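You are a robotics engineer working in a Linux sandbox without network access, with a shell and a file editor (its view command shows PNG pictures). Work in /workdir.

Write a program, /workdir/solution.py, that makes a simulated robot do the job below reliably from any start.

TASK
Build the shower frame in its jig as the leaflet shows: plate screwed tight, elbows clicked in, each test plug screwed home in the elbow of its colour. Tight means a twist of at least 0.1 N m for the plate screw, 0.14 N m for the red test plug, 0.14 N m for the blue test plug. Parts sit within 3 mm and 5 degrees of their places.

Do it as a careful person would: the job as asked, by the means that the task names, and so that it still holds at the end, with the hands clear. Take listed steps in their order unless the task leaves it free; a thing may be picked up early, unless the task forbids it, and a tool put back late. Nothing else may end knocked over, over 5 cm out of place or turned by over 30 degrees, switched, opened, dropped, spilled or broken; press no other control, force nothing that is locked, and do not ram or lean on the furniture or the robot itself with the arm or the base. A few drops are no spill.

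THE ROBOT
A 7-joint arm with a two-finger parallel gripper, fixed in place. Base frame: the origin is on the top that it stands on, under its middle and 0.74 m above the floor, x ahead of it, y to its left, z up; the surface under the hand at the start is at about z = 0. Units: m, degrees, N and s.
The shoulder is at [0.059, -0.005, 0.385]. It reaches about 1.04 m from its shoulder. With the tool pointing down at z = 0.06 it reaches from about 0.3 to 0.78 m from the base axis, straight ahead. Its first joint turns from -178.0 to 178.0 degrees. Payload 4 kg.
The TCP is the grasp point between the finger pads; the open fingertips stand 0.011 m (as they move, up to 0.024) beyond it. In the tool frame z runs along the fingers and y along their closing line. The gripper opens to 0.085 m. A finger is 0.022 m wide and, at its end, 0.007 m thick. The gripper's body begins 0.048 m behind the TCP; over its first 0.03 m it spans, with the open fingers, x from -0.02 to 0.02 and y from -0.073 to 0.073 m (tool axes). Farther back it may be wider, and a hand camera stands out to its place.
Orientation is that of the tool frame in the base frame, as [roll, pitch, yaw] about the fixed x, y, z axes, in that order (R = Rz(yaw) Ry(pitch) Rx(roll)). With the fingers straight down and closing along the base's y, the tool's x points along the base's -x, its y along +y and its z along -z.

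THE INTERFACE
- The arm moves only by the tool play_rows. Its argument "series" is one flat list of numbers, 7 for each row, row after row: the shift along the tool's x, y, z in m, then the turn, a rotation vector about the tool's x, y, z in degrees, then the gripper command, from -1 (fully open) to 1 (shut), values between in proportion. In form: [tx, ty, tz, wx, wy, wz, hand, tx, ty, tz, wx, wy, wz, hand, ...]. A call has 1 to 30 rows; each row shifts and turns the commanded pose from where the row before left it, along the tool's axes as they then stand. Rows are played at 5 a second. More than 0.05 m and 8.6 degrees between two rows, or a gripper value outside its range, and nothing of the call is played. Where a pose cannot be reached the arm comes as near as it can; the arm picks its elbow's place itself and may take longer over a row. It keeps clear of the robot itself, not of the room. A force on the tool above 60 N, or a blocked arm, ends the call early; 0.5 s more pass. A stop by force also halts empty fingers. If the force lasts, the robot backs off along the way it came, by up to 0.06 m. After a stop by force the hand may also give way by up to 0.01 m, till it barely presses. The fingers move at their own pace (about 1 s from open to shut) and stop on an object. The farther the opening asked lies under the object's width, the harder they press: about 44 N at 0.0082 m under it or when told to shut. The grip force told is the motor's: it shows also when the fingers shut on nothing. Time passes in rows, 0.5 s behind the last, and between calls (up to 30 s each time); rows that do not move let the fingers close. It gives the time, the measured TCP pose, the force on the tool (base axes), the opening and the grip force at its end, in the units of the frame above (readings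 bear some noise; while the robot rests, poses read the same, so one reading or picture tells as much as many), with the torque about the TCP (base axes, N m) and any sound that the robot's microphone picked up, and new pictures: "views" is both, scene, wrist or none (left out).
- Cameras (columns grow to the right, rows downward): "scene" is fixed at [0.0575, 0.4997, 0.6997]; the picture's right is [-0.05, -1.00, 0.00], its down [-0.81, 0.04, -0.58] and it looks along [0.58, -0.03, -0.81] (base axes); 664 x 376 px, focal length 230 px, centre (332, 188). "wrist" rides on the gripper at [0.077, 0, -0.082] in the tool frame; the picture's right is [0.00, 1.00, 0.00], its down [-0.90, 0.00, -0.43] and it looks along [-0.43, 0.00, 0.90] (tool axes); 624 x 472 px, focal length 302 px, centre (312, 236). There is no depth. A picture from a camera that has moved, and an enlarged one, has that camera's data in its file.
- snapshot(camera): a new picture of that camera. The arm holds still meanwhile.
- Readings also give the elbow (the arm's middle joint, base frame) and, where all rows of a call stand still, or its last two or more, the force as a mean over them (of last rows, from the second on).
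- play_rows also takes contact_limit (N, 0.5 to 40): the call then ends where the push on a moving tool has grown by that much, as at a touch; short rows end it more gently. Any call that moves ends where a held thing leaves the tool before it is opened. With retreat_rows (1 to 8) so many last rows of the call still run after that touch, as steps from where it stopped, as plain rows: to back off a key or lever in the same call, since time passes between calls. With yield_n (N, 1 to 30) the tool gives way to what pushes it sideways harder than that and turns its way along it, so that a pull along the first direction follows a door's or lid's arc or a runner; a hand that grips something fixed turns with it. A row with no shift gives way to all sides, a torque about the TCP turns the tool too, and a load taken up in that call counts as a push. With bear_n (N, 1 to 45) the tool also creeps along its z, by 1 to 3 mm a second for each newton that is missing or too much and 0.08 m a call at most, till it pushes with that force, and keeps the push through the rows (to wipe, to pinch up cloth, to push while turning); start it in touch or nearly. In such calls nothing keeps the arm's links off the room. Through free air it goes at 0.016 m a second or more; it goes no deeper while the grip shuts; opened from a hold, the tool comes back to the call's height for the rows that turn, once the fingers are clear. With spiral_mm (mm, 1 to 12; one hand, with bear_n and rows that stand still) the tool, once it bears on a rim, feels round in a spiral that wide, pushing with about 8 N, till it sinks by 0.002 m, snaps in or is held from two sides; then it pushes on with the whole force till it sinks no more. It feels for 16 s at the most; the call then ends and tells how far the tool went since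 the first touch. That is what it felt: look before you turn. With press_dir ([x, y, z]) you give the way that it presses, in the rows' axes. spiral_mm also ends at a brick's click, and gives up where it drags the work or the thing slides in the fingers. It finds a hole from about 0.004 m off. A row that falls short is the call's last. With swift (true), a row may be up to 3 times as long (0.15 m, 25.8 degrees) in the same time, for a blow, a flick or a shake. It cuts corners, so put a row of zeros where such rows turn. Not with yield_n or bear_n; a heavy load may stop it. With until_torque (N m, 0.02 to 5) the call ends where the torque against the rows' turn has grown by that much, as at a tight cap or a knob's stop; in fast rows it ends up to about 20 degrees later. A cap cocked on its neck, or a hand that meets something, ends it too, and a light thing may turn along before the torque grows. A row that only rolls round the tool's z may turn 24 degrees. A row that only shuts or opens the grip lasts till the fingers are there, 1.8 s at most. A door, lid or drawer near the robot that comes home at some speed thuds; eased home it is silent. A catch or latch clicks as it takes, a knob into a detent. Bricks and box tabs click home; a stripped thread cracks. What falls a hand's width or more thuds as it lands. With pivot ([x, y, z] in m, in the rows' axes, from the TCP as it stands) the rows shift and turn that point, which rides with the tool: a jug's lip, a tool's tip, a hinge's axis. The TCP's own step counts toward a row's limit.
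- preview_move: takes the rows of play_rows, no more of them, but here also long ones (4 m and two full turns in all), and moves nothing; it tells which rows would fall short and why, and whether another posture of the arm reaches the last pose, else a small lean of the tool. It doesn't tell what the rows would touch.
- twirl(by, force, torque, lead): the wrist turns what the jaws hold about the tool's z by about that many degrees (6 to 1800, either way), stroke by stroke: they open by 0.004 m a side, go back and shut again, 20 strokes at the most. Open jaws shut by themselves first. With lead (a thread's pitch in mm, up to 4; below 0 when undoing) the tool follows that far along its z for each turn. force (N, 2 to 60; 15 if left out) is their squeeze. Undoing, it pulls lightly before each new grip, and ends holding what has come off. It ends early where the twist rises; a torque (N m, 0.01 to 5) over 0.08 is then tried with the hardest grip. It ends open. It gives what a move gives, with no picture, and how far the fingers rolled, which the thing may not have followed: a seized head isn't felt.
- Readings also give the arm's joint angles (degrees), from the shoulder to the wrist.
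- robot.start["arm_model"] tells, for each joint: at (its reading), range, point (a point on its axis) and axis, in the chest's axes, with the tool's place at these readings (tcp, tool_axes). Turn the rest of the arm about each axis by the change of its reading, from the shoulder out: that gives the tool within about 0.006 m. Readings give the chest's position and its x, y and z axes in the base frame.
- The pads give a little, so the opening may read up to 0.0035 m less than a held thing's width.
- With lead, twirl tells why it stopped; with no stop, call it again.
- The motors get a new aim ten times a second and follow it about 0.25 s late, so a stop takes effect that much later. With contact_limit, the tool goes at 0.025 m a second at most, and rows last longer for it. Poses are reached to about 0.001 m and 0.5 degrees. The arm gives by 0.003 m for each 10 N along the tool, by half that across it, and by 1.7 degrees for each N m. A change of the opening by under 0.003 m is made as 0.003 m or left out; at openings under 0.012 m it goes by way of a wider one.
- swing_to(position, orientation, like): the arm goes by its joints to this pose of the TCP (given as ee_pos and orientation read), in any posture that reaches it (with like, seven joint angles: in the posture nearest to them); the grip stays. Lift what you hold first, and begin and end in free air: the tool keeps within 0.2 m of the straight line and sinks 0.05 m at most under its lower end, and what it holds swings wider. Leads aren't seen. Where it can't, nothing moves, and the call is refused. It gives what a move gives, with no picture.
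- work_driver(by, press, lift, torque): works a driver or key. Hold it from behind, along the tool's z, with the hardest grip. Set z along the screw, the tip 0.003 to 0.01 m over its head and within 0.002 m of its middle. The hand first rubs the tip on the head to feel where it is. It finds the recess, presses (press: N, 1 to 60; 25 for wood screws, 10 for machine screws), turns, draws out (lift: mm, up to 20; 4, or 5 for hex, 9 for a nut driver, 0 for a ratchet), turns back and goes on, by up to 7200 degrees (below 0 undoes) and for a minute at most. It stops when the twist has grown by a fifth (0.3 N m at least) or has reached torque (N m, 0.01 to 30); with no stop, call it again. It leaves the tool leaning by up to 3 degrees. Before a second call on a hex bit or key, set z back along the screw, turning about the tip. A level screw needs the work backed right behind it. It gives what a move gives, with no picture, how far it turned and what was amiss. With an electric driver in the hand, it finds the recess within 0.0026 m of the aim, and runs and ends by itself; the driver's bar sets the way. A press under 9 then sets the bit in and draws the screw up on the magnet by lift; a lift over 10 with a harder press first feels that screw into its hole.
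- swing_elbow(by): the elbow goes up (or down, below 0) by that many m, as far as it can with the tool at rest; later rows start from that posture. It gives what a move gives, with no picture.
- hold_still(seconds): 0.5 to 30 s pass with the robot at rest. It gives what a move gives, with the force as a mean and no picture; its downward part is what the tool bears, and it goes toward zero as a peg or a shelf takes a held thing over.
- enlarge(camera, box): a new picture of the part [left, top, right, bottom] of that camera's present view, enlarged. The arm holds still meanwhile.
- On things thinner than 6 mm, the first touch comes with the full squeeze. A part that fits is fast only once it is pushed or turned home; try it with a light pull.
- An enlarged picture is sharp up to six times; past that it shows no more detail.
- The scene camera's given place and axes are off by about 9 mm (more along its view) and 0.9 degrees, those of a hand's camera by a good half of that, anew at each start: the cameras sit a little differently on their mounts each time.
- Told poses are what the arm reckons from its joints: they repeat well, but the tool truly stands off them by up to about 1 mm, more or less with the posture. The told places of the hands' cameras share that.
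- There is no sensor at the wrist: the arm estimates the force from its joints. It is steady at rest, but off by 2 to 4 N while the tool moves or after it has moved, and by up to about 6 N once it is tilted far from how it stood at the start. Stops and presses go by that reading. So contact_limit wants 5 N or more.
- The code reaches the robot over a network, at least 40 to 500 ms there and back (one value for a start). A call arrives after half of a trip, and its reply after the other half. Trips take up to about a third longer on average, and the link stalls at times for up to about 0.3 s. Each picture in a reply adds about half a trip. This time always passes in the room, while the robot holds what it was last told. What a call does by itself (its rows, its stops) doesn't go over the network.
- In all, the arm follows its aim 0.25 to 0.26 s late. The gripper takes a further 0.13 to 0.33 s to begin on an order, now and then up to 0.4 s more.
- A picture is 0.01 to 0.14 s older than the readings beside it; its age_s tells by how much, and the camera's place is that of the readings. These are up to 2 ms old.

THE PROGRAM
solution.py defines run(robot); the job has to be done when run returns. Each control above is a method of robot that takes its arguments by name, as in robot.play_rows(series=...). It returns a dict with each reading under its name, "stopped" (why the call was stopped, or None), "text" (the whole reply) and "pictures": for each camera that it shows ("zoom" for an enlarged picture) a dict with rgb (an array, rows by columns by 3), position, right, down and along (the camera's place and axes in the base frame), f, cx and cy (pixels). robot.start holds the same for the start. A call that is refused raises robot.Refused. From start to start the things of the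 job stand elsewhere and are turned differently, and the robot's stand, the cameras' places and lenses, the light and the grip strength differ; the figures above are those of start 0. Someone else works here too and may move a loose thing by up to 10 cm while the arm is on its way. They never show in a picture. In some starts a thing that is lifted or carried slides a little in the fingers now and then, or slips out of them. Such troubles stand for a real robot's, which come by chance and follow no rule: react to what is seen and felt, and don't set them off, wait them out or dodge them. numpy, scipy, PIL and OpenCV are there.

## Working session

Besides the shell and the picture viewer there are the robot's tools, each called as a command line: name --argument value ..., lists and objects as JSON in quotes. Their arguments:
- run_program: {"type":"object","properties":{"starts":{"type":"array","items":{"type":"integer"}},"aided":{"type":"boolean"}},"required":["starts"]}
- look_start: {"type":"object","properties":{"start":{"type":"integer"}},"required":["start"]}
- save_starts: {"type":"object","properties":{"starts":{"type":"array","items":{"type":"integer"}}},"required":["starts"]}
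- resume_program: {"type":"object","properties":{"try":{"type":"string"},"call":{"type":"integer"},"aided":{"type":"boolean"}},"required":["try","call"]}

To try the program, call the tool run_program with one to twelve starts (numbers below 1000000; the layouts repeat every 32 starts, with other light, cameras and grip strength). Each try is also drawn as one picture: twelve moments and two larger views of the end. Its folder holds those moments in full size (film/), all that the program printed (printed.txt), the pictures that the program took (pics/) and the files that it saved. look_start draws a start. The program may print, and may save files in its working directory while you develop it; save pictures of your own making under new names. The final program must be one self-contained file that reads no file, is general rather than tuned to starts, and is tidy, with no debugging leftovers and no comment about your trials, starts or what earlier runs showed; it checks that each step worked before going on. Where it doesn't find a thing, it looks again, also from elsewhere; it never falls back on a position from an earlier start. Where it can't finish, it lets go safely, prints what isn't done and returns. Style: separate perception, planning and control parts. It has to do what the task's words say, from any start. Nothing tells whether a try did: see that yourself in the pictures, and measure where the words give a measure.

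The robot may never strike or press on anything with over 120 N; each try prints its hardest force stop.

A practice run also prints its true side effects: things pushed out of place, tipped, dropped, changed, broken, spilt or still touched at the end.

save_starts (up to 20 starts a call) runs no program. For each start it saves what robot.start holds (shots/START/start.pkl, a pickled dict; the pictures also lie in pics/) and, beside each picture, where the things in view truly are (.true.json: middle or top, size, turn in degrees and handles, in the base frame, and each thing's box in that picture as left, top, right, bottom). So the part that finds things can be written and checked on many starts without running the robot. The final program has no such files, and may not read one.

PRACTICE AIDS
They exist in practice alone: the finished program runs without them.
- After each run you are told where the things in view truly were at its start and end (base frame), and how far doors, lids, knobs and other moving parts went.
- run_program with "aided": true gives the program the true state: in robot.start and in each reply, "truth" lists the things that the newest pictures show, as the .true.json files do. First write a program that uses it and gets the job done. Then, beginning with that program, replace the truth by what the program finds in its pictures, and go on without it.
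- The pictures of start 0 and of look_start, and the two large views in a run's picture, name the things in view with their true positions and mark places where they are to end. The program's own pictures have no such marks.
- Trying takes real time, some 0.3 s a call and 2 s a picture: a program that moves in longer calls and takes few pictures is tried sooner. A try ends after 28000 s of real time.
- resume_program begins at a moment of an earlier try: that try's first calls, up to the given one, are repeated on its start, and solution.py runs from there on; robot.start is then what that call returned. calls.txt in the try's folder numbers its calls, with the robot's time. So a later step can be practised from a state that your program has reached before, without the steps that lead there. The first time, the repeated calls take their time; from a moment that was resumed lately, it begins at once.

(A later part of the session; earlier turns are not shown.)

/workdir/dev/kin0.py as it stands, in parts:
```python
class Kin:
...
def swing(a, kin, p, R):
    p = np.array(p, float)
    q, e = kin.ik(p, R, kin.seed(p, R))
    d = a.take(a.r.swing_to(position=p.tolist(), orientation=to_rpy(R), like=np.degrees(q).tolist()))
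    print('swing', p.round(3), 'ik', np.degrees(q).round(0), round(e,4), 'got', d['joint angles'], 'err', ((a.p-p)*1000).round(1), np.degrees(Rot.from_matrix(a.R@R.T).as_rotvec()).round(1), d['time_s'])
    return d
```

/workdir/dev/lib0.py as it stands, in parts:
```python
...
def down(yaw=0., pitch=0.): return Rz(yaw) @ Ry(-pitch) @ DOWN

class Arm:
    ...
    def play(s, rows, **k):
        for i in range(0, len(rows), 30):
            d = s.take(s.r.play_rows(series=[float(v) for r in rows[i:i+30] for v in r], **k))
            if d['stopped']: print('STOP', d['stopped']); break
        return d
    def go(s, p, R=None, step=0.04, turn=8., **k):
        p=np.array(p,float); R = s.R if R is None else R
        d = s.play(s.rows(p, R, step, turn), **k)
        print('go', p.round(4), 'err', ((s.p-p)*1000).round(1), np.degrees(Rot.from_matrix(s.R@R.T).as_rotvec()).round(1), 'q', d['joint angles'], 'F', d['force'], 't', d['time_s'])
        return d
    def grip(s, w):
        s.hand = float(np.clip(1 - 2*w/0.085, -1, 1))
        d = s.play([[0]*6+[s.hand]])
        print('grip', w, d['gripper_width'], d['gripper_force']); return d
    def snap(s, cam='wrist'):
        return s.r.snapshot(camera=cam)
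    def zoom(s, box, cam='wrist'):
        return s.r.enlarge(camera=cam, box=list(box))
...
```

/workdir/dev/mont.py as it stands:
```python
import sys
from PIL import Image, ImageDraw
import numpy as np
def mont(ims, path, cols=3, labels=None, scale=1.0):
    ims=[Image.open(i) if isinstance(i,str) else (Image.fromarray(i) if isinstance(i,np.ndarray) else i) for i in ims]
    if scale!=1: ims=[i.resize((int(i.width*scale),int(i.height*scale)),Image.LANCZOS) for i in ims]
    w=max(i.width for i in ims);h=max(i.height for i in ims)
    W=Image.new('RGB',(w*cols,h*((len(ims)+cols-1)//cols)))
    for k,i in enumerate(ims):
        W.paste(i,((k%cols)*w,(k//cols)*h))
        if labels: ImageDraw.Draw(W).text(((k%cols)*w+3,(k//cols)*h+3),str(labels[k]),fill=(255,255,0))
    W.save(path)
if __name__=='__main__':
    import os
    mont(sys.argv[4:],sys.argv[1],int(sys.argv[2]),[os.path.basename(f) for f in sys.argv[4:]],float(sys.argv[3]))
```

```bash
cd /workdir/runs; ls; cat 006*/printed.txt | cut -c1-220
```

```text
003_start5
004_start0
005_start0
006_start0
006_start2
go [0.4365 0.1522 0.38  ] err [-0.5 -0.2  0.4] [ 0.1 -0.1  0. ] q [-12.4, 21.0, -47.6, 92.9, 16.1, 73.0, 142.0] F [0.8, 0.0, -1.0] t 1.0
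swing [0.26  0.346 0.38 ] ik [ 60.  14.   0.  95.  -0.  71. -90.] 0.0 got [58.8, 14.2, -1.4, 94.9, 0.5, 71.0, -90.3] err [-0.4 -0.2  0.2] [-0.1 -0.  -0. ] 13.3
   settle [0.2597, 0.3461, 0.38] [179.8, -0.1, -30.0]
go [0.4064 0.2    0.38  ] err [ 0.7  0.6 -0.1] [0.  0.1 0.1] q [38.8, 14.2, 11.6, 95.1, -3.1, 71.0, -86.5] F [0.4, -0.1, -0.7] t 16.9
   settle [0.4071, 0.2006, 0.3798] [179.9, 0.2, -59.9]
go [0.46 0.   0.38] err [-0.5  0.4  0.1] [-0.1 -0.2  0. ] q [21.5, 14.5, 27.6, 96.0, -7.0, 71.0, -82.3] F [0.5, -0.4, -0.1] t 21.2
   settle [0.4595, -0.001, 0.3798] [-179.8, 0.0, -90.0]
go [ 0.4064 -0.2     0.38  ] err [ 0.1  1.3 -0.9] [0.2 0.1 0.1] q [0.4, 16.1, 39.9, 96.1, -10.8, 72.0, -78.1] F [0.3, -1.0, -0.5] t 25.5
   settle [0.4064, -0.1988, 0.3791] [179.8, 0.1, -119.9]
go [ 0.26   -0.3464  0.38  ] err [-1.8  0.3 -0.5] [ 0.1 -0.3 -0.1] q [-21.9, 17.7, 51.5, 96.6, -14.7, 72.7, -73.6] F [-0.4, -0.5, -0.9] t 29.3
   settle [0.2587, -0.3458, 0.3796] [-179.9, 0.2, -150.0]
swing [ 0.26  -0.346  0.38 ] ik [-75.  17.  -0.  95. -20.  75. 111.] 0.0 got [-75.0, 16.9, 0.1, 95.1, -20.2, 74.5, 111.6] err [ 0.2  0.3 -0.5] [ 0.  -0.1  0. ] 40.4
   settle [0.2604, -0.3463, 0.3798] [180.0, -20.1, 30.0]
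go [ 0.4064 -0.2     0.38  ] err [-0.5 -1.1  0.3] [-0.1  0.2 -0.3] q [-54.3, 17.5, -12.4, 94.5, -16.3, 73.4, 107.5] F [-1.0, -0.7, -0.9] t 43.9
   settle [0.4059, -0.2002, 0.3803] [-179.9, -19.8, 59.7]
go [0.46 0.   0.38] err [-0.9 -0.3  0.4] [ 0.  -0.2  0.3] q [-33.5, 18.6, -24.8, 94.5, -12.6, 72.3, 104.3] F [0.5, -0.1, -0.6] t 48.2
   settle [0.459, 0.0006, 0.3802] [179.8, -20.0, 90.4]
go [0.4064 0.2    0.38  ] err [ 0.4  0.3 -0.3] [-0.   0.2  0.1] q [-11.2, 21.0, -36.2, 93.8, -8.1, 71.8, 99.3] F [0.6, -0.6, -0.1] t 52.1
   settle [0.4069, 0.1999, 0.3797] [-179.8, -20.1, 119.9]
go [0.26   0.3464 0.38  ] err [-0.7  0.6 -0.5] [ 0.1 -0.3 -0.1] q [12.3, 23.1, -46.7, 94.1, -3.5, 70.6, 94.5] F [1.4, -0.1, -0.9] t 55.1
   settle [0.2597, 0.3466, 0.3797] [179.7, -19.9, 149.9]
swing [0.317 0.306 0.38 ] ik [50. 14.  0. 95. -0. 71.  0.] 0.0 got [47.3, 14.3, -3.0, 94.8, 0.7, 70.9, -0.4] err [ 0.3 -0.  -0.2] [-0.   0.1  0.1] 61.6
   settle [0.3174, 0.3065, 0.3799] [-179.9, 0.1, 50.1]
go [0.4464 0.1035 0.38  ] err [-0.7  0.8  0.9] [ 0.2  0.1 -0. ] q [26.6, 14.0, 15.1, 95.4, -4.0, 71.1, 4.3] F [0.8, -0.8, -0.4] t 65.4
   settle [0.4459, 0.103, 0.3803] [-179.8, 0.0, 14.9]
go [ 0.4359 -0.1368  0.38  ] err [-0.5 -0.3  0.8] [-0.2 -0.2 -0.1] q [2.7, 14.6, 29.4, 96.0, -7.4, 71.2, 8.2] F [1.4, -0.1, -1.0] t 69.3
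   settle [0.4355, -0.1365, 0.3811] [179.8, -0.3, -20.0]
swing [0.46 0.   0.38] ik [ -0.   1.  -0. 114.  -0.  45.   0.] 0.0 got [3.9, 1.2, 4.0, 114.0, 0.0, 44.8, 0.0] err [-0.1  0.3  0.9] [-0.1  0.  -0.1] 72.5
   settle [0.4601, -0.0001, 0.3805] [-180.0, -19.9, -0.2]
go [0.3664 0.2571 0.38  ] err [-0.3 -0.9 -0.3] [-0.1 -0.2  0.1] q [23.6, 1.8, -16.6, 113.8, 1.0, 44.5, -0.5] F [0.5, -0.3, -1.0] t 76.2
   settle [0.365, 0.2574, 0.3795] [179.8, -20.1, 40.2]
swing [0.35 0.16 0.2 ] ik [ 29.  22.  -0. 125.  -0.  33. -29.] 0.0 got [27.9, 22.5, -0.8, 124.7, 0.4, 32.8, -29.0] err [-0.3 -0.1 -0.2] [0.1 0.1 0.1] 80.2
time_s: 80.2
ee_pos: [0.3497, 0.1599, 0.1998]
orientation: [-179.9, 0.1, 0.1]
force: [1.6, -0.4, -1.3]
torque: [0.21, 0.13, -0.06]
gripper_width: 0.0851
gripper_force: 0.0
joint angles: [27.9, 22.5, -0.8, 124.7, 0.4, 32.8, -29.0]
elbow: [0.2049, 0.0709, 0.774]
chest position: [0.0, -0.0, 0.3848]
chest axes: [[1.0, 0.0, 0.0], [0.0, 1.0, 0.0], [0.0, 0.0, 1.0]]
[0.3502, 0.1599, 0.2] [-179.9, 0.0, 0.1] [1.2, -0.4, -1.5] 81.0
[0.3502, 0.1599, 0.2] [-179.9, 0.0, 0.1] [1.3, -0.4, -1.5] 81.7
[0.3501, 0.1599, 0.2] [-179.9, 0.0, 0.1] [1.3, -0.4, -1.4] 82.5
x+.3 [0.3501, 0.1599, 0.2] [-179.9, 0.0, 0.1] [1.3, -0.4, -1.4] 83.3
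x+.3 [0.3502, 0.1599, 0.2] [-179.9, 0.0, 0.1] [1.3, -0.3, -1.4] 84.0
x+.3 [0.3501, 0.1599, 0.2] [-179.9, 0.0, 0.1] [1.3, -0.4, -1.4] 84.8
x+.3 [0.3514, 0.1601, 0.1999] [-179.9, 0.0, 0.1] [1.2, -1.5, -1.6] 85.6
x+.3 [0.3513, 0.1601, 0.1998] [-179.9, 0.0, 0.1] [1.2, -1.5, -1.7] 86.3
z+.3 [0.3514, 0.1602, 0.1999] [-179.9, 0.0, 0.1] [1.2, -1.4, -1.7] 87.1
z+.3 [0.3514, 0.1602, 0.1999] [-179.9, 0.0, 0.1] [1.2, -1.5, -1.7] 87.8
z+.3 [0.3514, 0.1599, 0.1986] [-179.9, 0.0, 0.1] [1.3, -1.3, -1.0] 88.6
z+.3 [0.3515, 0.16, 0.1988] [-179.9, 0.0, 0.1] [1.3, -1.4, -0.9] 89.4
z+.3 [0.3515, 0.16, 0.1987] [-179.9, 0.0, 0.1] [1.3, -1.3, -1.0] 90.1
z+20 [0.3514, 0.1602, 0.1782] [-180.0, 0.1, 0.1] [0.2, -1.6, -0.4] 91.1
    [0.3514, 0.1602, 0.1786] [-179.9, 0.0, 0.1] [0.2, -1.6, -0.4] 92.2
z+20 [0.3511, 0.1597, 0.1582] [-180.0, 0.1, 0.1] [0.2, -0.4, 0.1] 93.2
    [0.3513, 0.1598, 0.1586] [-179.9, 0.0, 0.1] [0.3, -0.3, 0.1] 94.4
z+20 [0.3516, 0.1597, 0.1387] [-180.0, 0.1, 0.1] [0.4, 0.2, -0.5] 95.3
    [0.3516, 0.1598, 0.1387] [-179.9, 0.0, 0.1] [0.2, 0.1, -0.5] 96.5
time_s: 96.5
ee_pos: [0.3516, 0.1598, 0.1387]
orientation: [-179.9, 0.0, 0.1]
force: [0.2, 0.1, -0.5]
mean force: [0.29, 0.17, -0.55]
torque: [-0.03, -0.01, 0.19]
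gripper_width: 0.0851
gripper_force: 0.1
joint angles: [28.0, 31.8, -0.5, 127.5, 0.6, 20.6, -28.9]
elbow: [0.2581, 0.0991, 0.742]
joints allow a turn about the tool's z of: [220.0, -280.0]
chest position: [0.0, -0.0, 0.3848]
chest axes: [[1.0, 0.0, 0.0], [0.0, 1.0, 0.0], [0.0, 0.0, 1.0]]
grip 0.085 0.0851 0.1
grip 0.06 0.0604 0.1
grip 0.04 0.0405 0.1
grip 0.02 0.0203 0.0
grip 0.011 0.0112 0.1
grip 0.0 0.0 32.9
{'stopped': None, 'text': 'would fall short: row 3 (row 3: joint 4 at its end (1 is at the shoulder); short by 0.079 m and 0.0 degrees; no clear posture reaches the last pose from here; it does with the tool turned by [-
go [ 0.5594 -0.0193  0.38  ] err [-0.1 -0.2  0.4] [ 0.  -0.1  0. ] q [-36.4, 44.8, -72.6, 73.9, 42.3, 89.6, 150.0] F [0.5, 0.7, -0.4] t 1.0
swing [0.26  0.346 0.38 ] ik [ 60.  14.   0.  95.   0.  71. -90.] 0.0 got [59.3, 14.1, -0.8, 95.1, 0.5, 70.7, -90.0] err [ 0.5 -0.2  0.2] [-0.  -0.2  0.2] 13.7
   settle [0.2606, 0.3463, 0.3801] [-179.9, -0.2, -29.8]
go [0.4064 0.2    0.38  ] err [-0.4 -0.4 -1. ] [-0.2  0.3 -0.1] q [39.3, 14.4, 12.2, 95.2, -3.2, 71.3, -86.5] F [-1.7, 0.0, 0.2] t 16.8
   settle [0.4049, 0.1995, 0.3788] [179.6, 0.0, -60.0]
go [0.46 0.   0.38] err [0.3 0.9 0.4] [ 0.4 -0.2 -0.2] q [19.2, 14.5, 25.0, 95.7, -6.8, 71.1, -82.9] F [-1.2, 0.8, -0.5] t 20.4
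   settle [0.4597, -0.0005, 0.3802] [-179.8, 0.4, -90.2]
go [ 0.4064 -0.2     0.38  ] err [-0.  -0.   0.4] [-0.1  0.3 -0.1] q [0.3, 16.0, 39.8, 95.8, -10.5, 72.2, -78.5] F [0.2, -1.1, -1.1] t 24.1
   settle [0.4063, -0.1996, 0.3804] [179.8, -0.3, -120.0]
go [ 0.26   -0.3464  0.38  ] err [ 0.5  0.1 -1. ] [ 0.2 -0.4  0. ] q [-22.2, 17.9, 51.2, 96.4, -15.0, 72.9, -73.4] F [-0.5, 1.0, 0.0] t 27.2
   settle [0.2604, -0.3464, 0.3789] [180.0, 0.4, -149.9]
swing [ 0.26  -0.346  0.38 ] ik [-75.  17.  -0.  95. -20.  75. 111.] 0.0 got [-74.0, 16.9, 1.5, 95.0, -20.6, 74.8, 111.9] err [-0.1  0.3 -0.4] [ 0.3 -0.1 -0.2] 38.3
   settle [0.26, -0.3461, 0.3795] [-179.8, -20.2, 29.7]
go [ 0.4064 -0.2     0.38  ] err [-0.5  0.8 -0.7] [-0.4  0.2  0.3] q [-53.1, 17.3, -11.3, 94.8, -16.4, 73.2, 108.0] F [-0.8, 0.4, -2.2] t 41.2
   settle [0.4055, -0.1994, 0.3796] [179.9, -19.6, 60.2]
go [0.46 0.   0.38] err [-0.4 -0.   0.8] [ 0.3 -0.1  0.2] q [-32.8, 18.6, -23.6, 94.3, -13.2, 72.6, 104.6] F [-1.3, -0.9, -1.6] t 44.2
   settle [0.4595, -0.0005, 0.381] [179.9, -20.3, 90.1]
go [0.4064 0.2    0.38  ] err [ 0.6  0.7 -1.1] [-0.3 -0.2  0.1] q [-11.6, 21.0, -37.2, 94.0, -7.4, 71.3, 98.6] F [0.7, -2.4, 0.4] t 47.3
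   settle [0.4072, 0.2002, 0.379] [179.9, -19.7, 120.0]
go [0.26   0.3464 0.38  ] err [-0.5  0.8  0.9] [-0.1  0.2 -0. ] q [12.0, 23.6, -47.4, 93.5, -3.1, 71.3, 93.9] F [0.9, -1.3, -1.4] t 50.1
   settle [0.2599, 0.3467, 0.3809] [-179.9, -20.2, 149.7]
swing [0.317 0.306 0.38 ] ik [50. 14.  0. 95.  0. 71.  0.] 0.0 got [48.7, 14.2, -1.2, 95.0, 0.1, 70.8, -0.1] err [-0.3 -0.1  0.2] [ 0.2  0.2 -0.2] 56.8
   settle [0.3169, 0.3063, 0.3802] [-179.8, 0.0, 49.9]
go [0.4464 0.1035 0.38  ] err [0.  1.2 0.9] [ 0.  -0.1  0.1] q [25.4, 14.1, 13.3, 95.2, -3.4, 71.0, 3.7] F [1.6, -0.2, 1.4] t 60.6
   settle [0.4467, 0.1036, 0.3807] [-180.0, -0.1, 15.1]
go [ 0.4359 -0.1368  0.38  ] err [0.7 1.2 0.7] [ 0.  -0.2 -0.1] q [3.4, 14.7, 30.3, 95.9, -7.9, 71.3, 8.4] F [-0.4, -0.6, -0.6] t 65.2
   settle [0.4364, -0.1359, 0.3806] [-179.9, -0.2, -20.1]
swing [0.46 0.   0.38] ik [ -0.   1.  -0. 114.  -0.  45.   0.] 0.0 got [4.2, 1.1, 4.4, 114.3, 0.0, 44.4, -0.1] err [-0.2  0.3  0. ] [-0.  -0.2 -0.2] 69.2
   settle [0.46, -0.0002, 0.3798] [-180.0, -20.1, 0.2]
go [0.3664 0.2571 0.38  ] err [0.3 0.6 0.3] [-0.1 -0.1 -0.3] q [24.0, 2.0, -16.4, 113.4, 1.1, 44.7, -1.2] F [-0.9, -1.3, -0.7] t 72.4
   settle [0.3673, 0.2579, 0.3801] [180.0, -19.9, 39.7]
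swing [0.35 0.16 0.2 ] ik [ 29.  22.  -0. 125.   0.  33. -29.] 0.0 got [27.8, 22.5, -1.0, 124.8, 0.6, 32.6, -29.0] err [ 0.2 -0.4 -0.2] [ 0.1 -0.1  0.2] 75.7
time_s: 75.7
ee_pos: [0.3502, 0.1596, 0.1998]
orientation: [-179.9, -0.1, 0.2]
force: [-1.4, 0.2, -0.7]
torque: [-0.03, -0.02, 0.14]
gripper_width: 0.0851
gripper_force: 0.0
joint angles: [27.8, 22.5, -1.0, 124.8, 0.6, 32.6, -29.0]
elbow: [0.2051, 0.07, 0.7739]
chest position: [-0.0001, 0.0001, 0.3848]
chest axes: [[1.0, 0.0, 0.0], [0.0, 1.0, 0.0], [0.0, 0.0, 1.0]]
[0.3504, 0.16, 0.2] [-179.9, -0.1, 0.2] [-1.5, 0.3, -0.8] 76.4
[0.3504, 0.16, 0.2001] [-179.9, -0.1, 0.2] [-1.3, 0.3, -0.8] 77.2
[0.3503, 0.16, 0.2] [-179.9, -0.1, 0.2] [-1.5, 0.3, -0.9] 78.0
x+.3 [0.3503, 0.16, 0.2001] [-179.9, -0.1, 0.2] [-1.5, 0.2, -0.9] 78.8
x+.3 [0.3503, 0.16, 0.2001] [-179.9, -0.1, 0.2] [-1.5, 0.3, -0.8] 79.6
x+.3 [0.3503, 0.16, 0.2001] [-179.9, -0.1, 0.2] [-1.4, 0.3, -0.9] 80.3
x+.3 [0.3513, 0.1602, 0.2001] [-179.9, -0.1, 0.2] [-1.7, 0.0, -1.6] 81.1
x+.3 [0.3512, 0.1602, 0.2001] [-179.9, -0.1, 0.2] [-1.8, 0.1, -1.4] 81.9
z+.3 [0.3512, 0.1602, 0.2001] [-179.9, -0.1, 0.2] [-1.8, 0.0, -1.5] 82.7
z+.3 [0.3514, 0.1601, 0.1988] [-179.9, -0.1, 0.2] [-1.4, -0.1, -1.2] 83.5
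z+.3 [0.3514, 0.1601, 0.1989] [-179.9, -0.1, 0.2] [-1.3, -0.1, -1.2] 84.3
z+.3 [0.3514, 0.1601, 0.1989] [-179.9, -0.1, 0.2] [-1.4, -0.1, -1.3] 85.0
z+.3 [0.3514, 0.1601, 0.1989] [-179.9, -0.1, 0.2] [-1.3, 0.0, -1.3] 85.8
z+20 [0.3512, 0.1599, 0.1784] [-179.9, -0.1, 0.2] [-0.3, -0.8, 0.1] 86.8
    [0.3512, 0.16, 0.1789] [-179.9, -0.1, 0.2] [-0.2, -0.9, 0.0] 88.0
z+20 [0.3514, 0.1602, 0.1583] [180.0, -0.1, 0.2] [1.4, 0.4, 1.0] 89.0
    [0.3514, 0.1602, 0.1584] [-179.9, -0.1, 0.2] [1.5, 0.5, 1.0] 90.2
z+20 [0.3517, 0.1602, 0.1386] [-179.9, -0.1, 0.2] [0.3, 0.1, 0.4] 91.2
    [0.3515, 0.1601, 0.1381] [-179.9, -0.1, 0.2] [0.3, -0.1, 0.2] 92.3
time_s: 92.3
ee_pos: [0.3515, 0.1601, 0.1381]
orientation: [-179.9, -0.1, 0.2]
force: [0.3, -0.1, 0.2]
mean force: [0.21, -0.12, 0.15]
torque: [-0.03, 0.24, 0.24]
gripper_width: 0.0851
gripper_force: 0.0
joint angles: [28.1, 31.8, -0.6, 127.7, 0.8, 20.3, -29.1]
elbow: [0.2582, 0.1, 0.7421]
joints allow a turn about the tool's z of: [220.0, -280.0]
chest position: [-0.0001, 0.0001, 0.3848]
chest axes: [[1.0, 0.0, 0.0], [0.0, 1.0, 0.0], [0.0, 0.0, 1.0]]
grip 0.085 0.0851 0.1
grip 0.06 0.0604 0.0
grip 0.04 0.0403 0.1
grip 0.02 0.0205 0.0
grip 0.011 0.011 0.1
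grip 0.0 0.0 42.9
{'stopped': None, 'text': 'would fall short: row 3 (row 3: joint 4 at its end (1 is at the shoulder); short by 0.079 m and 0.0 degrees; no clear posture reaches the last pose from here; it does with the tool turned by [-
```

```bash
cd /workdir/dev; python3 -c "
import pickle
from mont import mont
o,f=pickle.load(open('../runs/006_start2/shots.pkl','rb'))
mont([x[0]['rgb'] for x in o]+[x[1]['rgb'] for x in f[1:]],'/tmp/a.png',5,None,0.5)
"
cat > ba0.py <<'EOF'
import pickle, sys, cv2, numpy as np, time
from scipy.spatial.transform import Rotation as Rot
from scipy.optimize import least_squares
o,f=pickle.load(open(sys.argv[1],'rb'))
def camR(p): return np.array([p['right'],p['down'],p['along']]).T
for pic,p,R,q in o[:4]:
    print(R.T@(pic['position']-p), np.degrees(Rot.from_matrix(R.T@camR(pic)).as_euler('xyz')))
sift=cv2.SIFT_create(1500,contrastThreshold=0.015)
F=[]
t=time.time()
for pic,p,R,q in o:
    g=cv2.cvtColor(pic['rgb'],cv2.COLOR_RGB2GRAY); m=np.full(g.shape,255,np.uint8); m[280:,:220]=0; m[280:,420:]=0; m[440:]=0
    k,d=sift.detectAndCompute(g,m); F.append((np.array([x.pt for x in k]),d))
print([len(x[0]) for x in F], time.time()-t)
C=[(pic['position'],Rot.from_matrix(camR(pic)).as_matrix()) for pic,_,_,_ in o]
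M=[]
bf=cv2.BFMatcher()
for i in range(len(o)):
  for j in range(i):
    for m,n in bf.knnMatch(F[i][1],F[j][1],k=2):
        if m.distance<0.7*n.distance: M.append((i,j,*F[i][0][m.queryIdx],*F[j][0][m.trainIdx]))
M=np.array(M); I=M[:,0].astype(int); J=M[:,1].astype(int)
P=np.array([c[0] for c in C]); Rs=np.array([c[1] for c in C])
def rays(x,idx,uv):
    dR=Rot.from_rotvec(x[3:6]).as_matrix(); f=301.7*(1+x[6])
    d=np.c_[(uv[:,0]-311.5-x[8])/f,(uv[:,1]-235.5-x[9])/f]; d=d*(1+x[7]*(d**2).sum(1))[:,None]; d=np.c_[d,np.ones(len(uv))]@dR.T
    d=np.einsum('nij,nj->ni',Rs[idx],d); d/=np.linalg.norm(d,axis=1)[:,None]
    return P[idx]+Rs[idx]@x[:3], d
def tri(x,sel):
    a,da=rays(x,I[sel],M[sel,2:4]); b,db=rays(x,J[sel],M[sel,4:6])
    n=np.cross(da,db); s=np.linalg.norm(n,axis=1); n/=s[:,None]
    ta=np.einsum('ni,ni->n',np.cross(b-a,db),n)/s
    return np.einsum('ni,ni->n',b-a,n), a+da*ta[:,None], s
e,X,s=tri(np.zeros(10),slice(None))
sel=(abs(e)<0.03)&(s>0.15)&(abs(X[:,2]-0.1)<0.2)
print(len(M),sel.sum())
for n in (6,7,8,10):
    r=least_squares(lambda x:tri(np.r_[x,np.zeros(10-n)],sel)[0],np.zeros(n),loss='cauchy',f_scale=0.0007,x_scale=0.01)
    e,X,s=tri(np.r_[r.x,np.zeros(10-n)],sel)
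    z=X[:,2]; 
    print(n,(r.x[:3]*1000).round(2),np.degrees(r.x[3:6]).round(3),r.x[6:].round(4),'med',np.median(abs(e))*1000,'z',np.median(z[abs(z)<0.007])*1000,np.percentile(z[abs(z)<0.007],[25,75])*1000)
EOF
python3 ba0.py ../runs/006_start0/shots.pkl;python3 ba0.py ../runs/006_start2/shots.pkl
```

```text
[ 0.0778097  -0.00079152 -0.08196758] [-2.54938238e+01 -6.72910953e-02  8.99669108e+01]
[ 0.07676103 -0.00096725 -0.08187026] [-2.54625017e+01 -4.09582770e-02  9.00341195e+01]
[ 0.0765     -0.00088414 -0.08139741] [-2.54758567e+01  2.53732970e-02  9.00251509e+01]
[ 0.07607368 -0.00097533 -0.0817368 ] [-2.55377002e+01  3.24643725e-02  8.99732615e+01]
[759, 1029, 823, 817, 587, 660, 718, 1070, 878, 796, 1008, 978, 825, 1006, 1070] 0.8332154750823975
4767 2590
6 [-1.88  0.9  -2.8 ] [-0.287 -0.404  0.245] [] med 0.41080895599727996 z 0.08787376073857156 [-0.94512285  1.42109037]
7 [-1.9   0.76 -3.53] [-0.302 -0.402  0.243] [0.0018] med 0.4136133223370461 z -0.0255098129403053 [-1.04553059  1.32676098]
8 [-1.86  0.84 -3.73] [-0.293 -0.405  0.241] [ 0.002  -0.0006] med 0.4101482222337166 z -0.09040479797667311 [-1.11294723  1.27984156]
10 [-1.82  0.95 -3.84] [-0.297 -0.398  0.24 ] [ 0.0022 -0.0005  0.074   0.1031] med 0.415288191371781 z -0.13489048822623584 [-1.16188261  1.25023255]
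[ 0.07588401 -0.00114564 -0.08173374] [-25.49393762  -0.09732134  90.12158221]
[ 0.07537204 -0.00117639 -0.08191021] [-25.51390107  -0.09653628  90.04314782]
[ 7.47315260e-02  5.11811015e-05 -8.19243944e-02] [-2.55628592e+01  3.21023707e-03  9.01817453e+01]
[ 0.07551173  0.00093147 -0.08190299] [-2.56067519e+01 -7.01103959e-03  9.00869758e+01]
[850, 988, 922, 869, 862, 833, 852, 1060, 921, 743, 905, 892, 884, 1054, 898] 0.8200750350952148
4784 2718
6 [-1.95 -1.09 14.52] [ 0.322 -0.582 -0.099] [] med 0.46595881754233137 z 0.672699069543703 [-0.37541536  2.29495623]
7 [-2.   -1.25 13.63] [ 0.301 -0.575 -0.099] [0.0022] med 0.4685641685754291 z 0.6322069314869394 [-0.45965569  2.25144234]
8 [-2.   -1.26 13.72] [ 0.3   -0.575 -0.099] [0.0021 0.0003] med 0.47043515701093025 z 0.6556760454811128 [-0.45921608  2.22904673]
10 [-1.49 -0.9  12.36] [ 0.216 -0.548 -0.108] [5.100e-03 3.000e-04 5.153e-01 7.383e-01] med 0.45686364307102184 z 0.41518398837139814 [-0.67795775  2.10309682]
```

View /tmp/a.png

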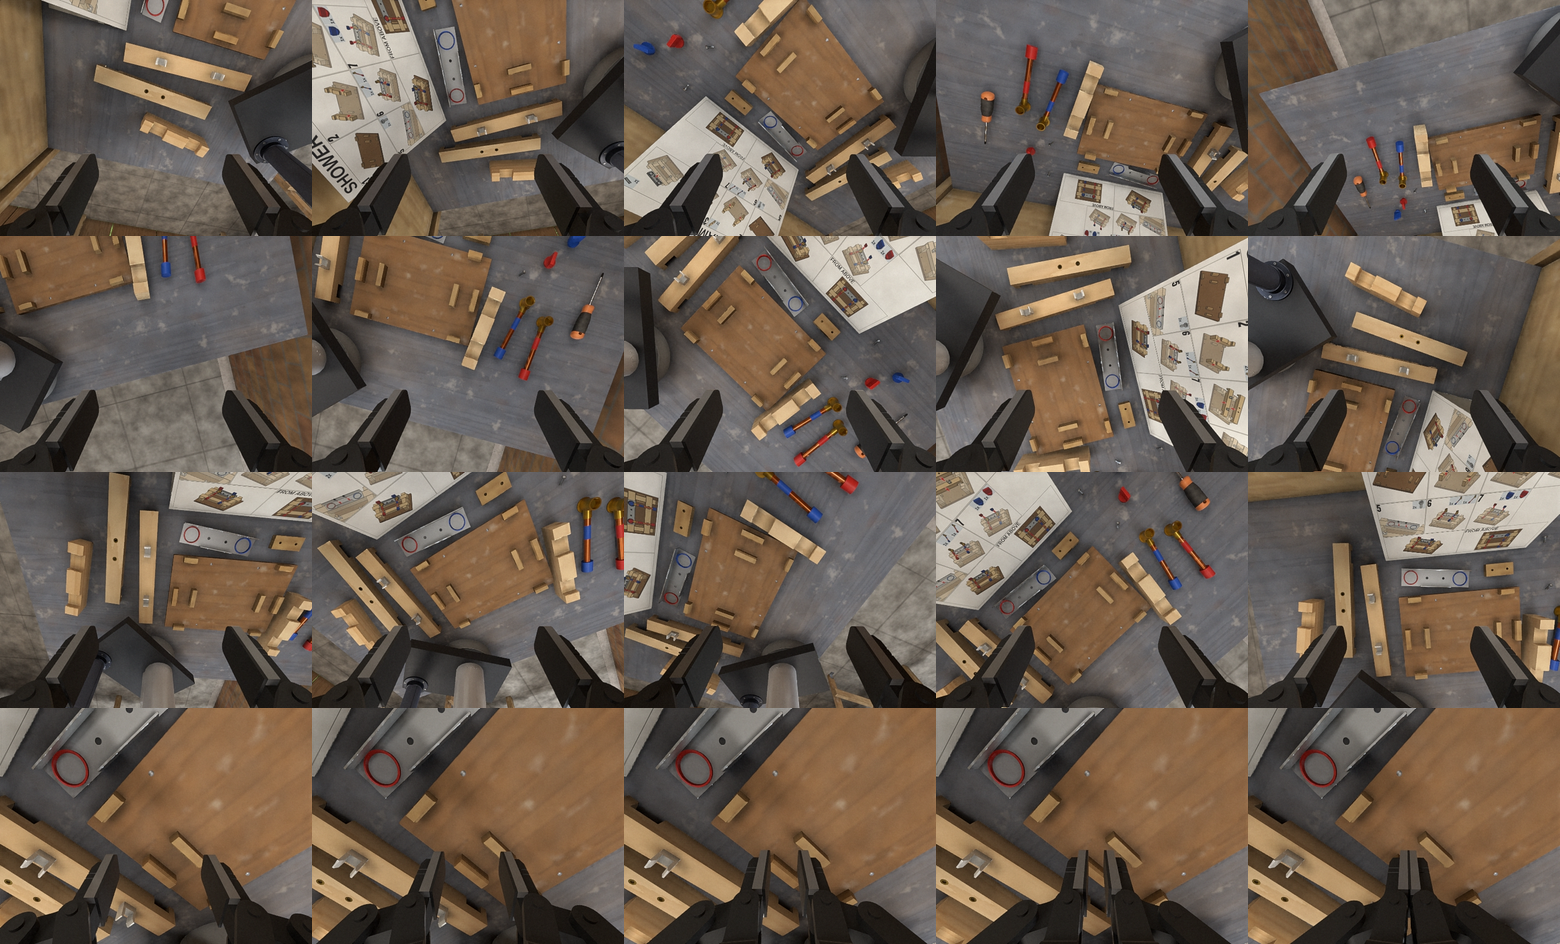

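```bash
cd /workdir/dev; cat >> ba0.py <<'EOF'
np.set_printoptions(suppress=True,linewidth=160)
x0=r.x.copy()
rel=np.array([np.r_[R.T@(pic['position']-p)*1000, np.degrees(Rot.from_matrix(R.T@camR(pic)).as_euler('xyz'))] for pic,p,R,q in o])
relw=np.array([(pic['position']-p-R@[0.077,0,-0.082])*1000 for pic,p,R,q in o])
sel=sel.copy(); sel[sel]=abs(e)<0.002
P0,R0=P.copy(),Rs.copy()
def full(y):
    global P,Rs
    d=y[6:].reshape(-1,6); P=P0+d[:,:3]; Rs=Rot.from_rotvec(d[:,3:]).as_matrix()@R0
    return np.r_[tri(np.r_[y[:6],0,0,0,0],sel)[0], d[:,:3].ravel()*0.5, d[:,3:].ravel()*0.3]
r=least_squares(full,np.r_[x0[:6],np.zeros(90)],loss='soft_l1',f_scale=0.0007,x_scale=0.01,max_nfev=20)
print('full',(r.x[:3]*1000).round(2),np.degrees(r.x[3:6]).round(3),np.median(abs(r.fun[:-90]))*1000)
d=r.x[6:].reshape(-1,6)
print(np.c_[rel.round(2),relw.round(1),(d[:,:3]*1000).round(1),np.degrees(d[:,3:]).round(2)])
Rm=Rot.from_euler('xyz',[-25.5,0,90],degrees=True).as_matrix()
P=np.array([p+R@[0.077,0,-0.082] for pic,p,R,q in o]); Rs=np.array([R@Rm for pic,p,R,q in o])
r=least_squares(lambda x:tri(np.r_[x,np.zeros(4)],sel)[0],np.zeros(6),loss='cauchy',f_scale=0.0007,x_scale=0.01)
print('tcp',(r.x[:3]*1000).round(2),np.degrees(r.x[3:6]).round(3),np.median(abs(r.fun))*1000)
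P,Rs=P0,R0
r=least_squares(lambda x:tri(np.r_[x,np.zeros(4)],sel)[0],np.zeros(6),loss='cauchy',f_scale=0.0007,x_scale=0.01)
print('cam',(r.x[:3]*1000).round(2),np.degrees(r.x[3:6]).round(3),np.median(abs(r.fun))*1000)
EOF
python3 ba0.py ../runs/006_start2/shots.pkl | tail -18; python3 ba0.py ../runs/006_start0/shots.pkl | tail -18
```

```text
full [-2.03 -1.59 17.32] [ 0.295 -0.562 -0.148] 0.30331043037463284
[[ 75.88  -1.15 -81.73 -25.49  -0.1   90.12  -0.4    1.5   -0.3    0.6   -1.8    0.    -0.    -0.05  -0.05]
 [ 75.37  -1.18 -81.91 -25.51  -0.1   90.04   0.2    2.    -0.1   -0.4    0.3    0.3   -0.15  -0.03   0.01]
 [ 74.73   0.05 -81.92 -25.56   0.    90.18  -0.     2.3   -0.1   -0.3   -0.2   -0.1   -0.04   0.02   0.03]
 [ 75.51   0.93 -81.9  -25.61  -0.01  90.09  -0.1    1.8   -0.1   -0.3    0.    -0.8    0.06   0.01  -0.03]
 [ 76.02   1.86 -81.83 -25.58   0.04  90.09  -0.1    2.1   -0.2    0.3    1.5   -0.7   -0.02   0.03  -0.01]
 [ 77.62  -1.56 -81.83 -25.38  -0.08  90.08  -0.2    1.7    0.1    0.6    2.3   -0.8   -0.09   0.01   0.03]
 [ 78.33  -0.83 -81.13 -25.36   0.01  90.09   0.     1.8   -0.4   -0.9    0.3   -0.2    0.05  -0.02  -0.01]
 [ 78.49   0.02 -81.32 -25.35   0.08  90.09   0.     1.6   -0.1    0.3    0.4    0.1   -0.03   0.11  -0.01]
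 [ 78.2    0.81 -81.51 -25.42   0.05  90.07   0.     1.5   -0.1   -0.4   -1.4    0.3    0.07  -0.02   0.03]
 [ 78.03   1.53 -81.47 -25.41   0.06  90.02  -0.2    1.9   -0.1    0.3   -0.4    0.6   -0.18  -0.04  -0.05]
 [ 78.2   -1.03 -81.6  -25.41  -0.1   90.13  -0.     1.6   -0.4   -0.1   -0.7    0.7   -0.04  -0.08   0.01]
 [ 77.29  -1.87 -81.67 -25.48  -0.06  90.07  -0.2    1.9   -0.3    0.3   -0.4    0.3    0.02   0.     0.03]
 [ 75.89  -0.44 -81.63 -25.54  -0.12  90.13  -0.9    0.8   -0.4    0.2    0.1   -0.5    0.06  -0.03   0.  ]
 [ 76.7   -1.45 -81.83 -25.47  -0.05  90.14  -0.2    1.4   -0.3   -0.2    0.6    0.1   -0.     0.04   0.02]
 [ 78.05  -1.25 -81.6  -25.37   0.02  90.1    0.1    1.7   -0.     0.    -0.2    0.5   -0.07   0.07   0.01]]
tcp [-2.34 -1.28 16.38] [ 0.338 -0.572 -0.074] 0.42337661368894997
cam [-1.95 -1.09 14.51] [ 0.321 -0.583 -0.099] 0.3800586093768016
full [-1.95  0.67 -1.84] [-0.312 -0.394  0.232] 0.2898079524753681
[[ 77.81  -0.79 -81.97 -25.49  -0.07  89.97   1.1    0.3   -0.     0.4   -0.9    0.3   -0.05   0.01  -0.05]
 [ 76.76  -0.97 -81.87 -25.46  -0.04  90.03   0.7    0.7   -0.1   -0.2   -0.6    0.1   -0.01  -0.01  -0.02]
 [ 76.5   -0.88 -81.4  -25.48   0.03  90.03   0.9    0.5   -0.6   -0.4   -0.2    0.1    0.03  -0.01   0.01]
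 [ 76.07  -0.98 -81.74 -25.54   0.03  89.97   1.3    0.3   -0.3   -0.7   -0.2   -0.8    0.06  -0.03  -0.01]
 [ 76.11  -0.26 -81.97 -25.46   0.04  90.01   0.9    0.2   -0.     0.6    1.4   -0.5   -0.05   0.    -0.02]
 [ 78.19   0.26 -81.39 -25.47   0.01  90.03   1.3    0.4   -0.2    0.3    0.3   -0.2    0.05   0.03   0.01]
 [ 77.66   0.61 -81.41 -25.49  -0.05  89.95   0.9    0.4   -0.3    0.     0.7   -0.1   -0.01  -0.01   0.02]
 [ 77.29   1.3  -81.37 -25.46  -0.01  90.03   1.3    0.5   -0.5   -0.6    0.2    0.3   -0.02  -0.02   0.02]
 [ 76.46   0.96 -81.81 -25.41  -0.04  89.99   1.1    0.1   -0.4   -0.3   -0.5    0.2    0.02  -0.02   0.03]
 [ 76.41   0.71 -81.88 -25.48  -0.02  89.96   0.8    0.4   -0.3    1.1   -0.8    0.2   -0.02   0.1    0.02]
 [ 77.6    0.55 -81.84 -25.42  -0.03  90.01   0.8    0.1   -0.2   -0.1   -0.2    0.2   -0.04  -0.02  -0.01]
 [ 77.83   0.04 -81.7  -25.51  -0.02  89.98   0.8    0.2   -0.3   -0.5   -0.     0.3    0.    -0.09   0.02]
 [ 77.56  -0.65 -81.3  -25.49  -0.05  89.97   0.8    0.4   -0.7    0.1    1.     0.1   -0.08  -0.     0.04]
 [ 77.69  -0.26 -81.52 -25.5   -0.    89.99   0.8    0.3   -0.2   -0.1    0.3   -0.3   -0.    -0.     0.01]
 [ 77.94   0.6  -81.16 -25.48  -0.02  89.97   1.3    0.3   -0.5    0.6   -0.2    0.1   -0.03   0.11  -0.02]]
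tcp [-1.64  0.79 -2.48] [-0.271 -0.435  0.232] 0.3798814729039663
cam [-1.9   0.86 -2.83] [-0.292 -0.401  0.246] 0.3384699115467141
```

```bash
cd /workdir/dev; python3 -c "
from mont import mont
from PIL import Image
mont([Image.open(f'../shots/{i}/pics/000_wrist.png').crop((0,0,624,380)) for i in range(32)],'/tmp/a.png',6,list(range(32)),0.42)
"
```

```text
(no output)
```

View /tmp/a.png

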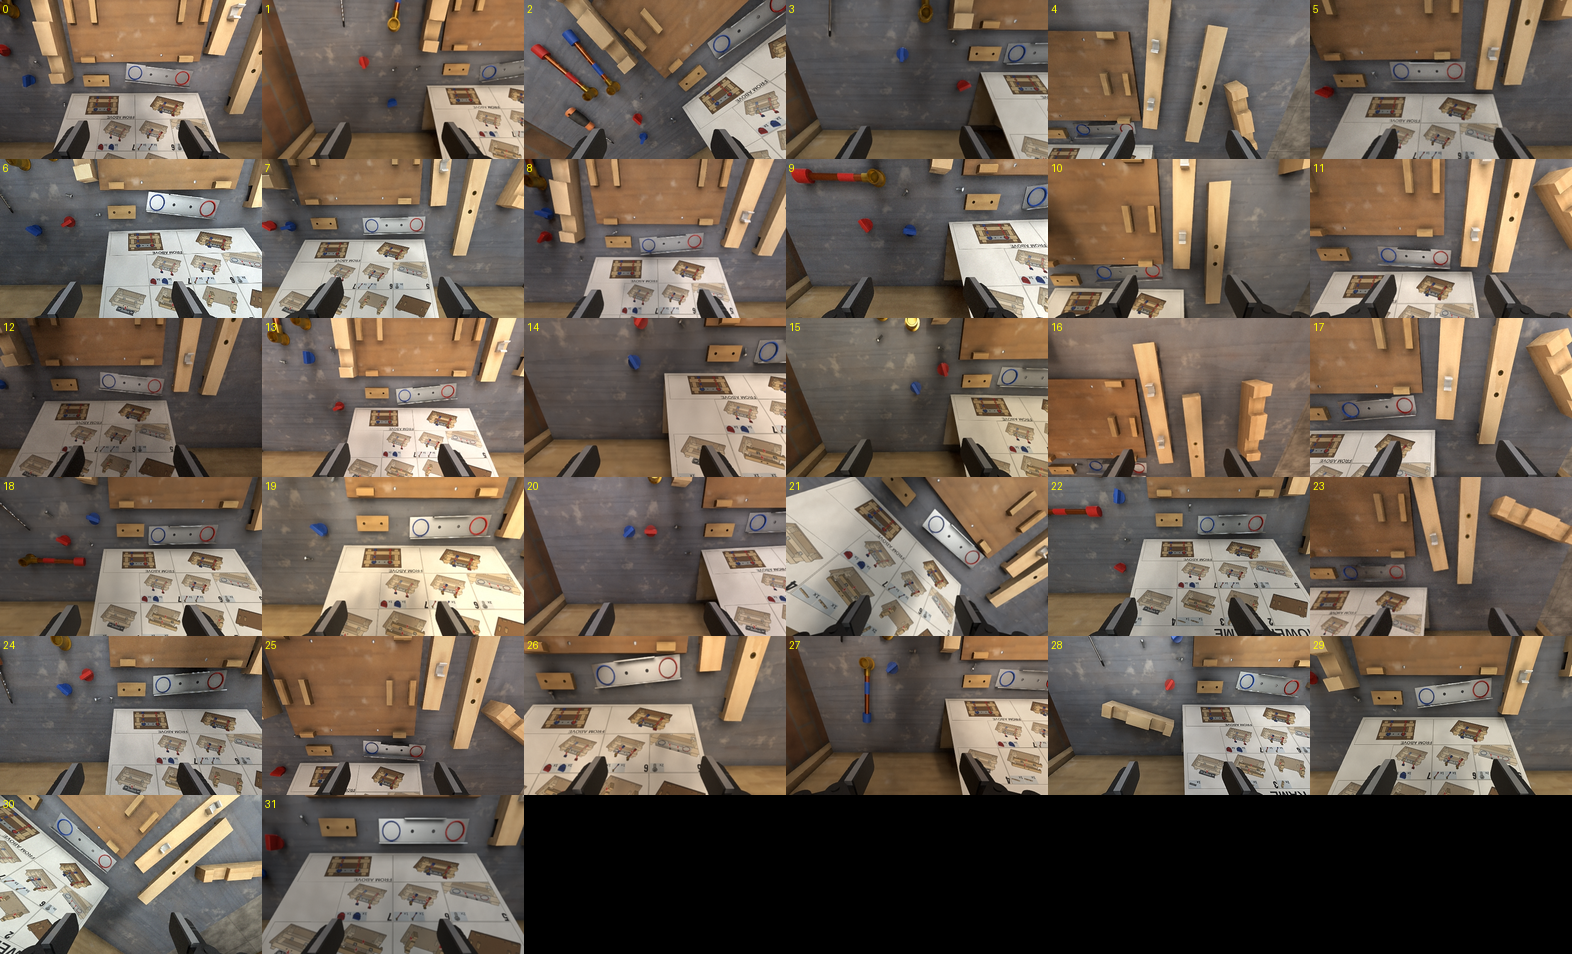

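```bash
cd /workdir/dev && sed -i "s/^        print('go'/        log('go'/; s/^        print('grip'/        log('grip'/" lib0.py && sed -i "s/    print('swing'/    log('swing'/" kin0.py && cat >> lib0.py <<'EOF'
def log(*a):
    with open('log.txt','a') as f: print(*a,file=f)
EOF
cat > e4.py <<'EOF'
def run(robot):
    a = Arm(robot); kin = Kin(robot.start)
    out = {}
    def keep(name,d):
        out[name]=(list(d['pictures'].values())[0], a.p.copy(), a.R.copy(), a.last['gripper_width'])
    def shot(name, c, size):
        d=np.array(c)-(a.p + a.R @ np.array([0.077,0,-0.082])); z=d@a.R@[-0.4305,0,0.9026]
        u=312+301.7*(d@a.R[:,1])/z; v=236+301.7*(d@a.R@[-0.9026,0,-0.4305])/z
        w = min(300,max(52, size/2*301.7/z)); h = w*472/624
        u=np.clip(u,w,624-w); v=np.clip(v,h,472-h)
        keep(name,a.zoom([int(u-w),int(v-h),int(u+w),int(v+h)]))
    def look(c,yaw,pitch,dist):
        R = down(yaw, pitch - 15.5); along = R @ np.array([-0.267,0,0.964])
        p=np.array(c) - along*dist - R @ np.array([0.077,0,-0.082])
        a.go([a.p[0],a.p[1],max(a.p[2],0.25)])
        swing(a,kin,[p[0],p[1],max(p[2],0.25)],R); a.go(p,R); a.play([[0]*6+[-1]])
    a.go([a.p[0],a.p[1],0.38])
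    n=0
    for yaw,pitch in ((180,0),(90,0),(-60,0),(180,35),(100,30),(-100,30)):
        look([0.33,0.16,0.0],yaw,pitch,0.42); keep(f'cal{n}',a.snap()); n+=1
    look([0.3,0.16,0.0],180,0,0.3)
    for w in (0.085,0.05,0.03,0.011):
        a.grip(w); a.play([[0]*6+[a.hand]]*2)
        keep(f'fing{w}',a.snap())
        for s in (-1,1):
            shot(f'fing{w}_{s}', a.p+a.R@[0,s*(w/2+0.004),0.0],0.06)
    a.grip(0.085)
    V=((180,0),(90,35),(-90,35),(180,45))
    for name,c,size,dist,views in (('jigL',[0.3,0.295,0.015],0.32,0.3,V),('jigR',[0.3,0.025,0.015],0.32,0.3,V),('plate',[0.467,0.235,0.01],0.25,0.28,((180,-10),(90,35),(-90,35),(0,40))),
            ('block',[0.465,0.04,0.01],0.1,0.26,((180,0),(90,40),(-90,40))),('screw',[0.429,-0.133,0.004],0.04,0.2,((180,0),(90,45),(-90,45))),
            ('plug',[0.39,-0.211,0.019],0.07,0.25,((180,0),(90,65),(180,65))),('elbow',[0.206,-0.218,0.02],0.26,0.3,((90,0),(90,50),(-90,40))),
            ('elbowh',[0.286,-0.215,0.02],0.08,0.25,((180,0),(90,60),(180,55))),
            ('stud',[0.274,0.603,0.032],0.28,0.3,((90,0),(70,50),(160,35))),('drilled',[0.423,0.498,0.016],0.4,0.3,((90,0),(90,45))),('clip',[0.234,0.396,0.029],0.4,0.3,((90,0),(-90,45))),
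            ('clipc',[0.308,0.388,0.045],0.06,0.2,((174,0),(84,60),(-96,60))),('insert',[0.423,0.498,0.032],0.08,0.2,((90,0),(90,35))),('notch',[0.288,0.4955,0.016],0.09,0.25,((-90,60),))):
        for k,(yaw,pitch) in enumerate(views):
            try:
                look(c, yaw, pitch, dist); shot(f'{name}{k}', c, size)
            except robot.Refused as e: print('refused', name, k, str(e)[:80])
    pickle.dump(out, open('shots.pkl','wb'))
EOF
cat lib0.py kin0.py e4.py > ../solution.py
```

```text
(no output)
```

run_program --starts '[0]'

```text
start 0: the program ran to its end; ended at 348 s after 232 calls; force stops 0; side effects: none; picture: runs/007_start0/film.png
truly, at the start (base frame, m): housed stud middle [0.274, 0.603, 0.032], turned -19.0 degrees; housed stud middle [0.362, -0.053, 0.032], turned -180.0 degrees; drilled noggin middle [0.423, 0.498, 0.016], turned 1.0 degrees; clip noggin middle [0.234, 0.396, 0.029], turned 174.0 degrees; mixer plate middle [0.467, 0.235, 0.01], turned -97.0 degrees; plate screw middle [0.569, -0.085, 0.004], turned -20.0 degrees; red elbow tail middle [0.206, -0.218, 0.02], turned -88.0 degrees; red test plug middle [0.39, -0.211, 0.019], turned -92.0 degrees; plate screw middle [0.429, -0.133, 0.004], turned -22.0 degrees; blue elbow tail middle [0.214, -0.143, 0.02], turned -99.0 degrees; blue test plug middle [0.475, -0.167, 0.019], turned -16.0 degrees; leaflet middle [0.623, 0.16, 0.133], turned -90.0 degrees
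truly, at the end (base frame, m): housed stud middle [0.274, 0.603, 0.032], turned -19.0 degrees; housed stud middle [0.362, -0.053, 0.032], turned -180.0 degrees; drilled noggin middle [0.423, 0.498, 0.016], turned 1.0 degrees; clip noggin middle [0.234, 0.396, 0.029], turned 174.0 degrees; mixer plate middle [0.467, 0.235, 0.01], turned -97.0 degrees; red elbow tail middle [0.206, -0.218, 0.02], turned -88.0 degrees; red test plug middle [0.39, -0.211, 0.019], turned -92.0 degrees; blue elbow tail middle [0.214, -0.143, 0.02], turned -99.0 degrees; blue test plug middle [0.475, -0.167, 0.019], turned -16.0 degrees; leaflet middle [0.623, 0.16, 0.133], turned -90.0 degrees
refused jigR 0 it found no way there; nothing moved
STOP stopped in row 2: the arm was blocked (forearm on something outside); the commanded pose is now the measured one
refused plug 2 it found no way there; nothing moved
STOP stopped in row 2: the arm was blocked; the commanded pose is now the measured one
refused elbow 2 it found no way there; nothing moved
STOP stopped in row 3: the arm was blocked; the commanded pose is now the measured one
refused stud 0 it found no way there; nothing moved
refused drilled 0 it found no way there; nothing moved
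refused clipc 2 it found no way there; nothing moved
refused insert 0 it found no way there; nothing moved
refused notch 0 it found no way there; nothing moved
```

```bash
cd /workdir/dev; grep -n "^go" ../runs/007_start0/log.txt | awk -F'err' '{split($2,a,"]"); gsub(/\[/,"",a[1]); n=split(a[1],b," "); if (b[1]^2+b[2]^2+b[3]^2>25) print}' | cut -c1-170; python3 -c "
import pickle
from mont import mont
o=pickle.load(open('../runs/007_start0/shots.pkl','rb')); print(list(o))
ks=['fing0.085_-1','fing0.085_1','fing0.011_1','plug1','elbow1','elbowh1','elbowh0','clipc0','clipc1','insert1','screw1','plate3']
mont([o[k][0]['rgb'] for k in ks],'/tmp/a.png',3,ks,0.85)
"
```

```text
22:go [0.2476 0.16   0.2005] err [-0.4 -0.3 32.3] [ 0.   0.2 -0.1] q [42.8, 5.4, -14.5, 144.9, 34.8, 25.5, -88.2] F [0.6, 0.3, -0.5] t 69.3
85:go [ 0.39   -0.3252  0.1301] err [ 12.8  21.3 119. ] [ -8.7 -13.3   8.8] q [-57.1, 52.2, 0.7, 68.5, -24.0, 94.0, -12.0] F [-0.3, 0.5, -1.8] t 221.8
89:go [ 0.206  -0.1656  0.2205] err [ 0.7 -0.6 28.2] [ 0.3  0.1 -0.1] q [-126.2, -4.8, -87.4, 144.9, 15.9, 26.8, -65.3] F [2.5, -0.9, -0.6] t 229.8
92:go [ 0.206  -0.3379  0.189 ] err [ 1.2 -1.7 51.4] [-0.7 -0.2  0.2] q [-73.1, 42.8, 1.7, 85.7, -9.7, 84.5, -11.3] F [-0.1, 0.6, -0.1] t 236.9
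99:go [ 0.286  -0.3191  0.1406] err [ 0.9 29.8 73.8] [-2.  -4.9  3.3] q [-65.7, 49.2, 1.0, 84.6, -17.5, 86.3, -10.5] F [-0.9, -1.3, -0.6] t 256.7
['cal0', 'cal1', 'cal2', 'cal3', 'cal4', 'cal5', 'fing0.085', 'fing0.085_-1', 'fing0.085_1', 'fing0.05', 'fing0.05_-1', 'fing0.05_1', 'fing0.03', 'fing0.03_-1', 'fing0.03_1', 'fing0.011', 'fing0.011_-1', 'fing0.011_1', 'jigL0', 'jigL1', 'jigL2', 'jigL3', 'jigR1', 'jigR2', 'jigR3', 'plate0', 'plate1', 'plate2', 'plate3', 'block0', 'block1', 'block2', 'screw0', 'screw1', 'screw2', 'plug0', 'plug1', 'elbow0', 'elbow1', 'elbowh0', 'elbowh1', 'elbowh2', 'stud1', 'stud2', 'drilled1', 'clip0', 'clip1', 'clipc0', 'clipc1', 'insert1']
```

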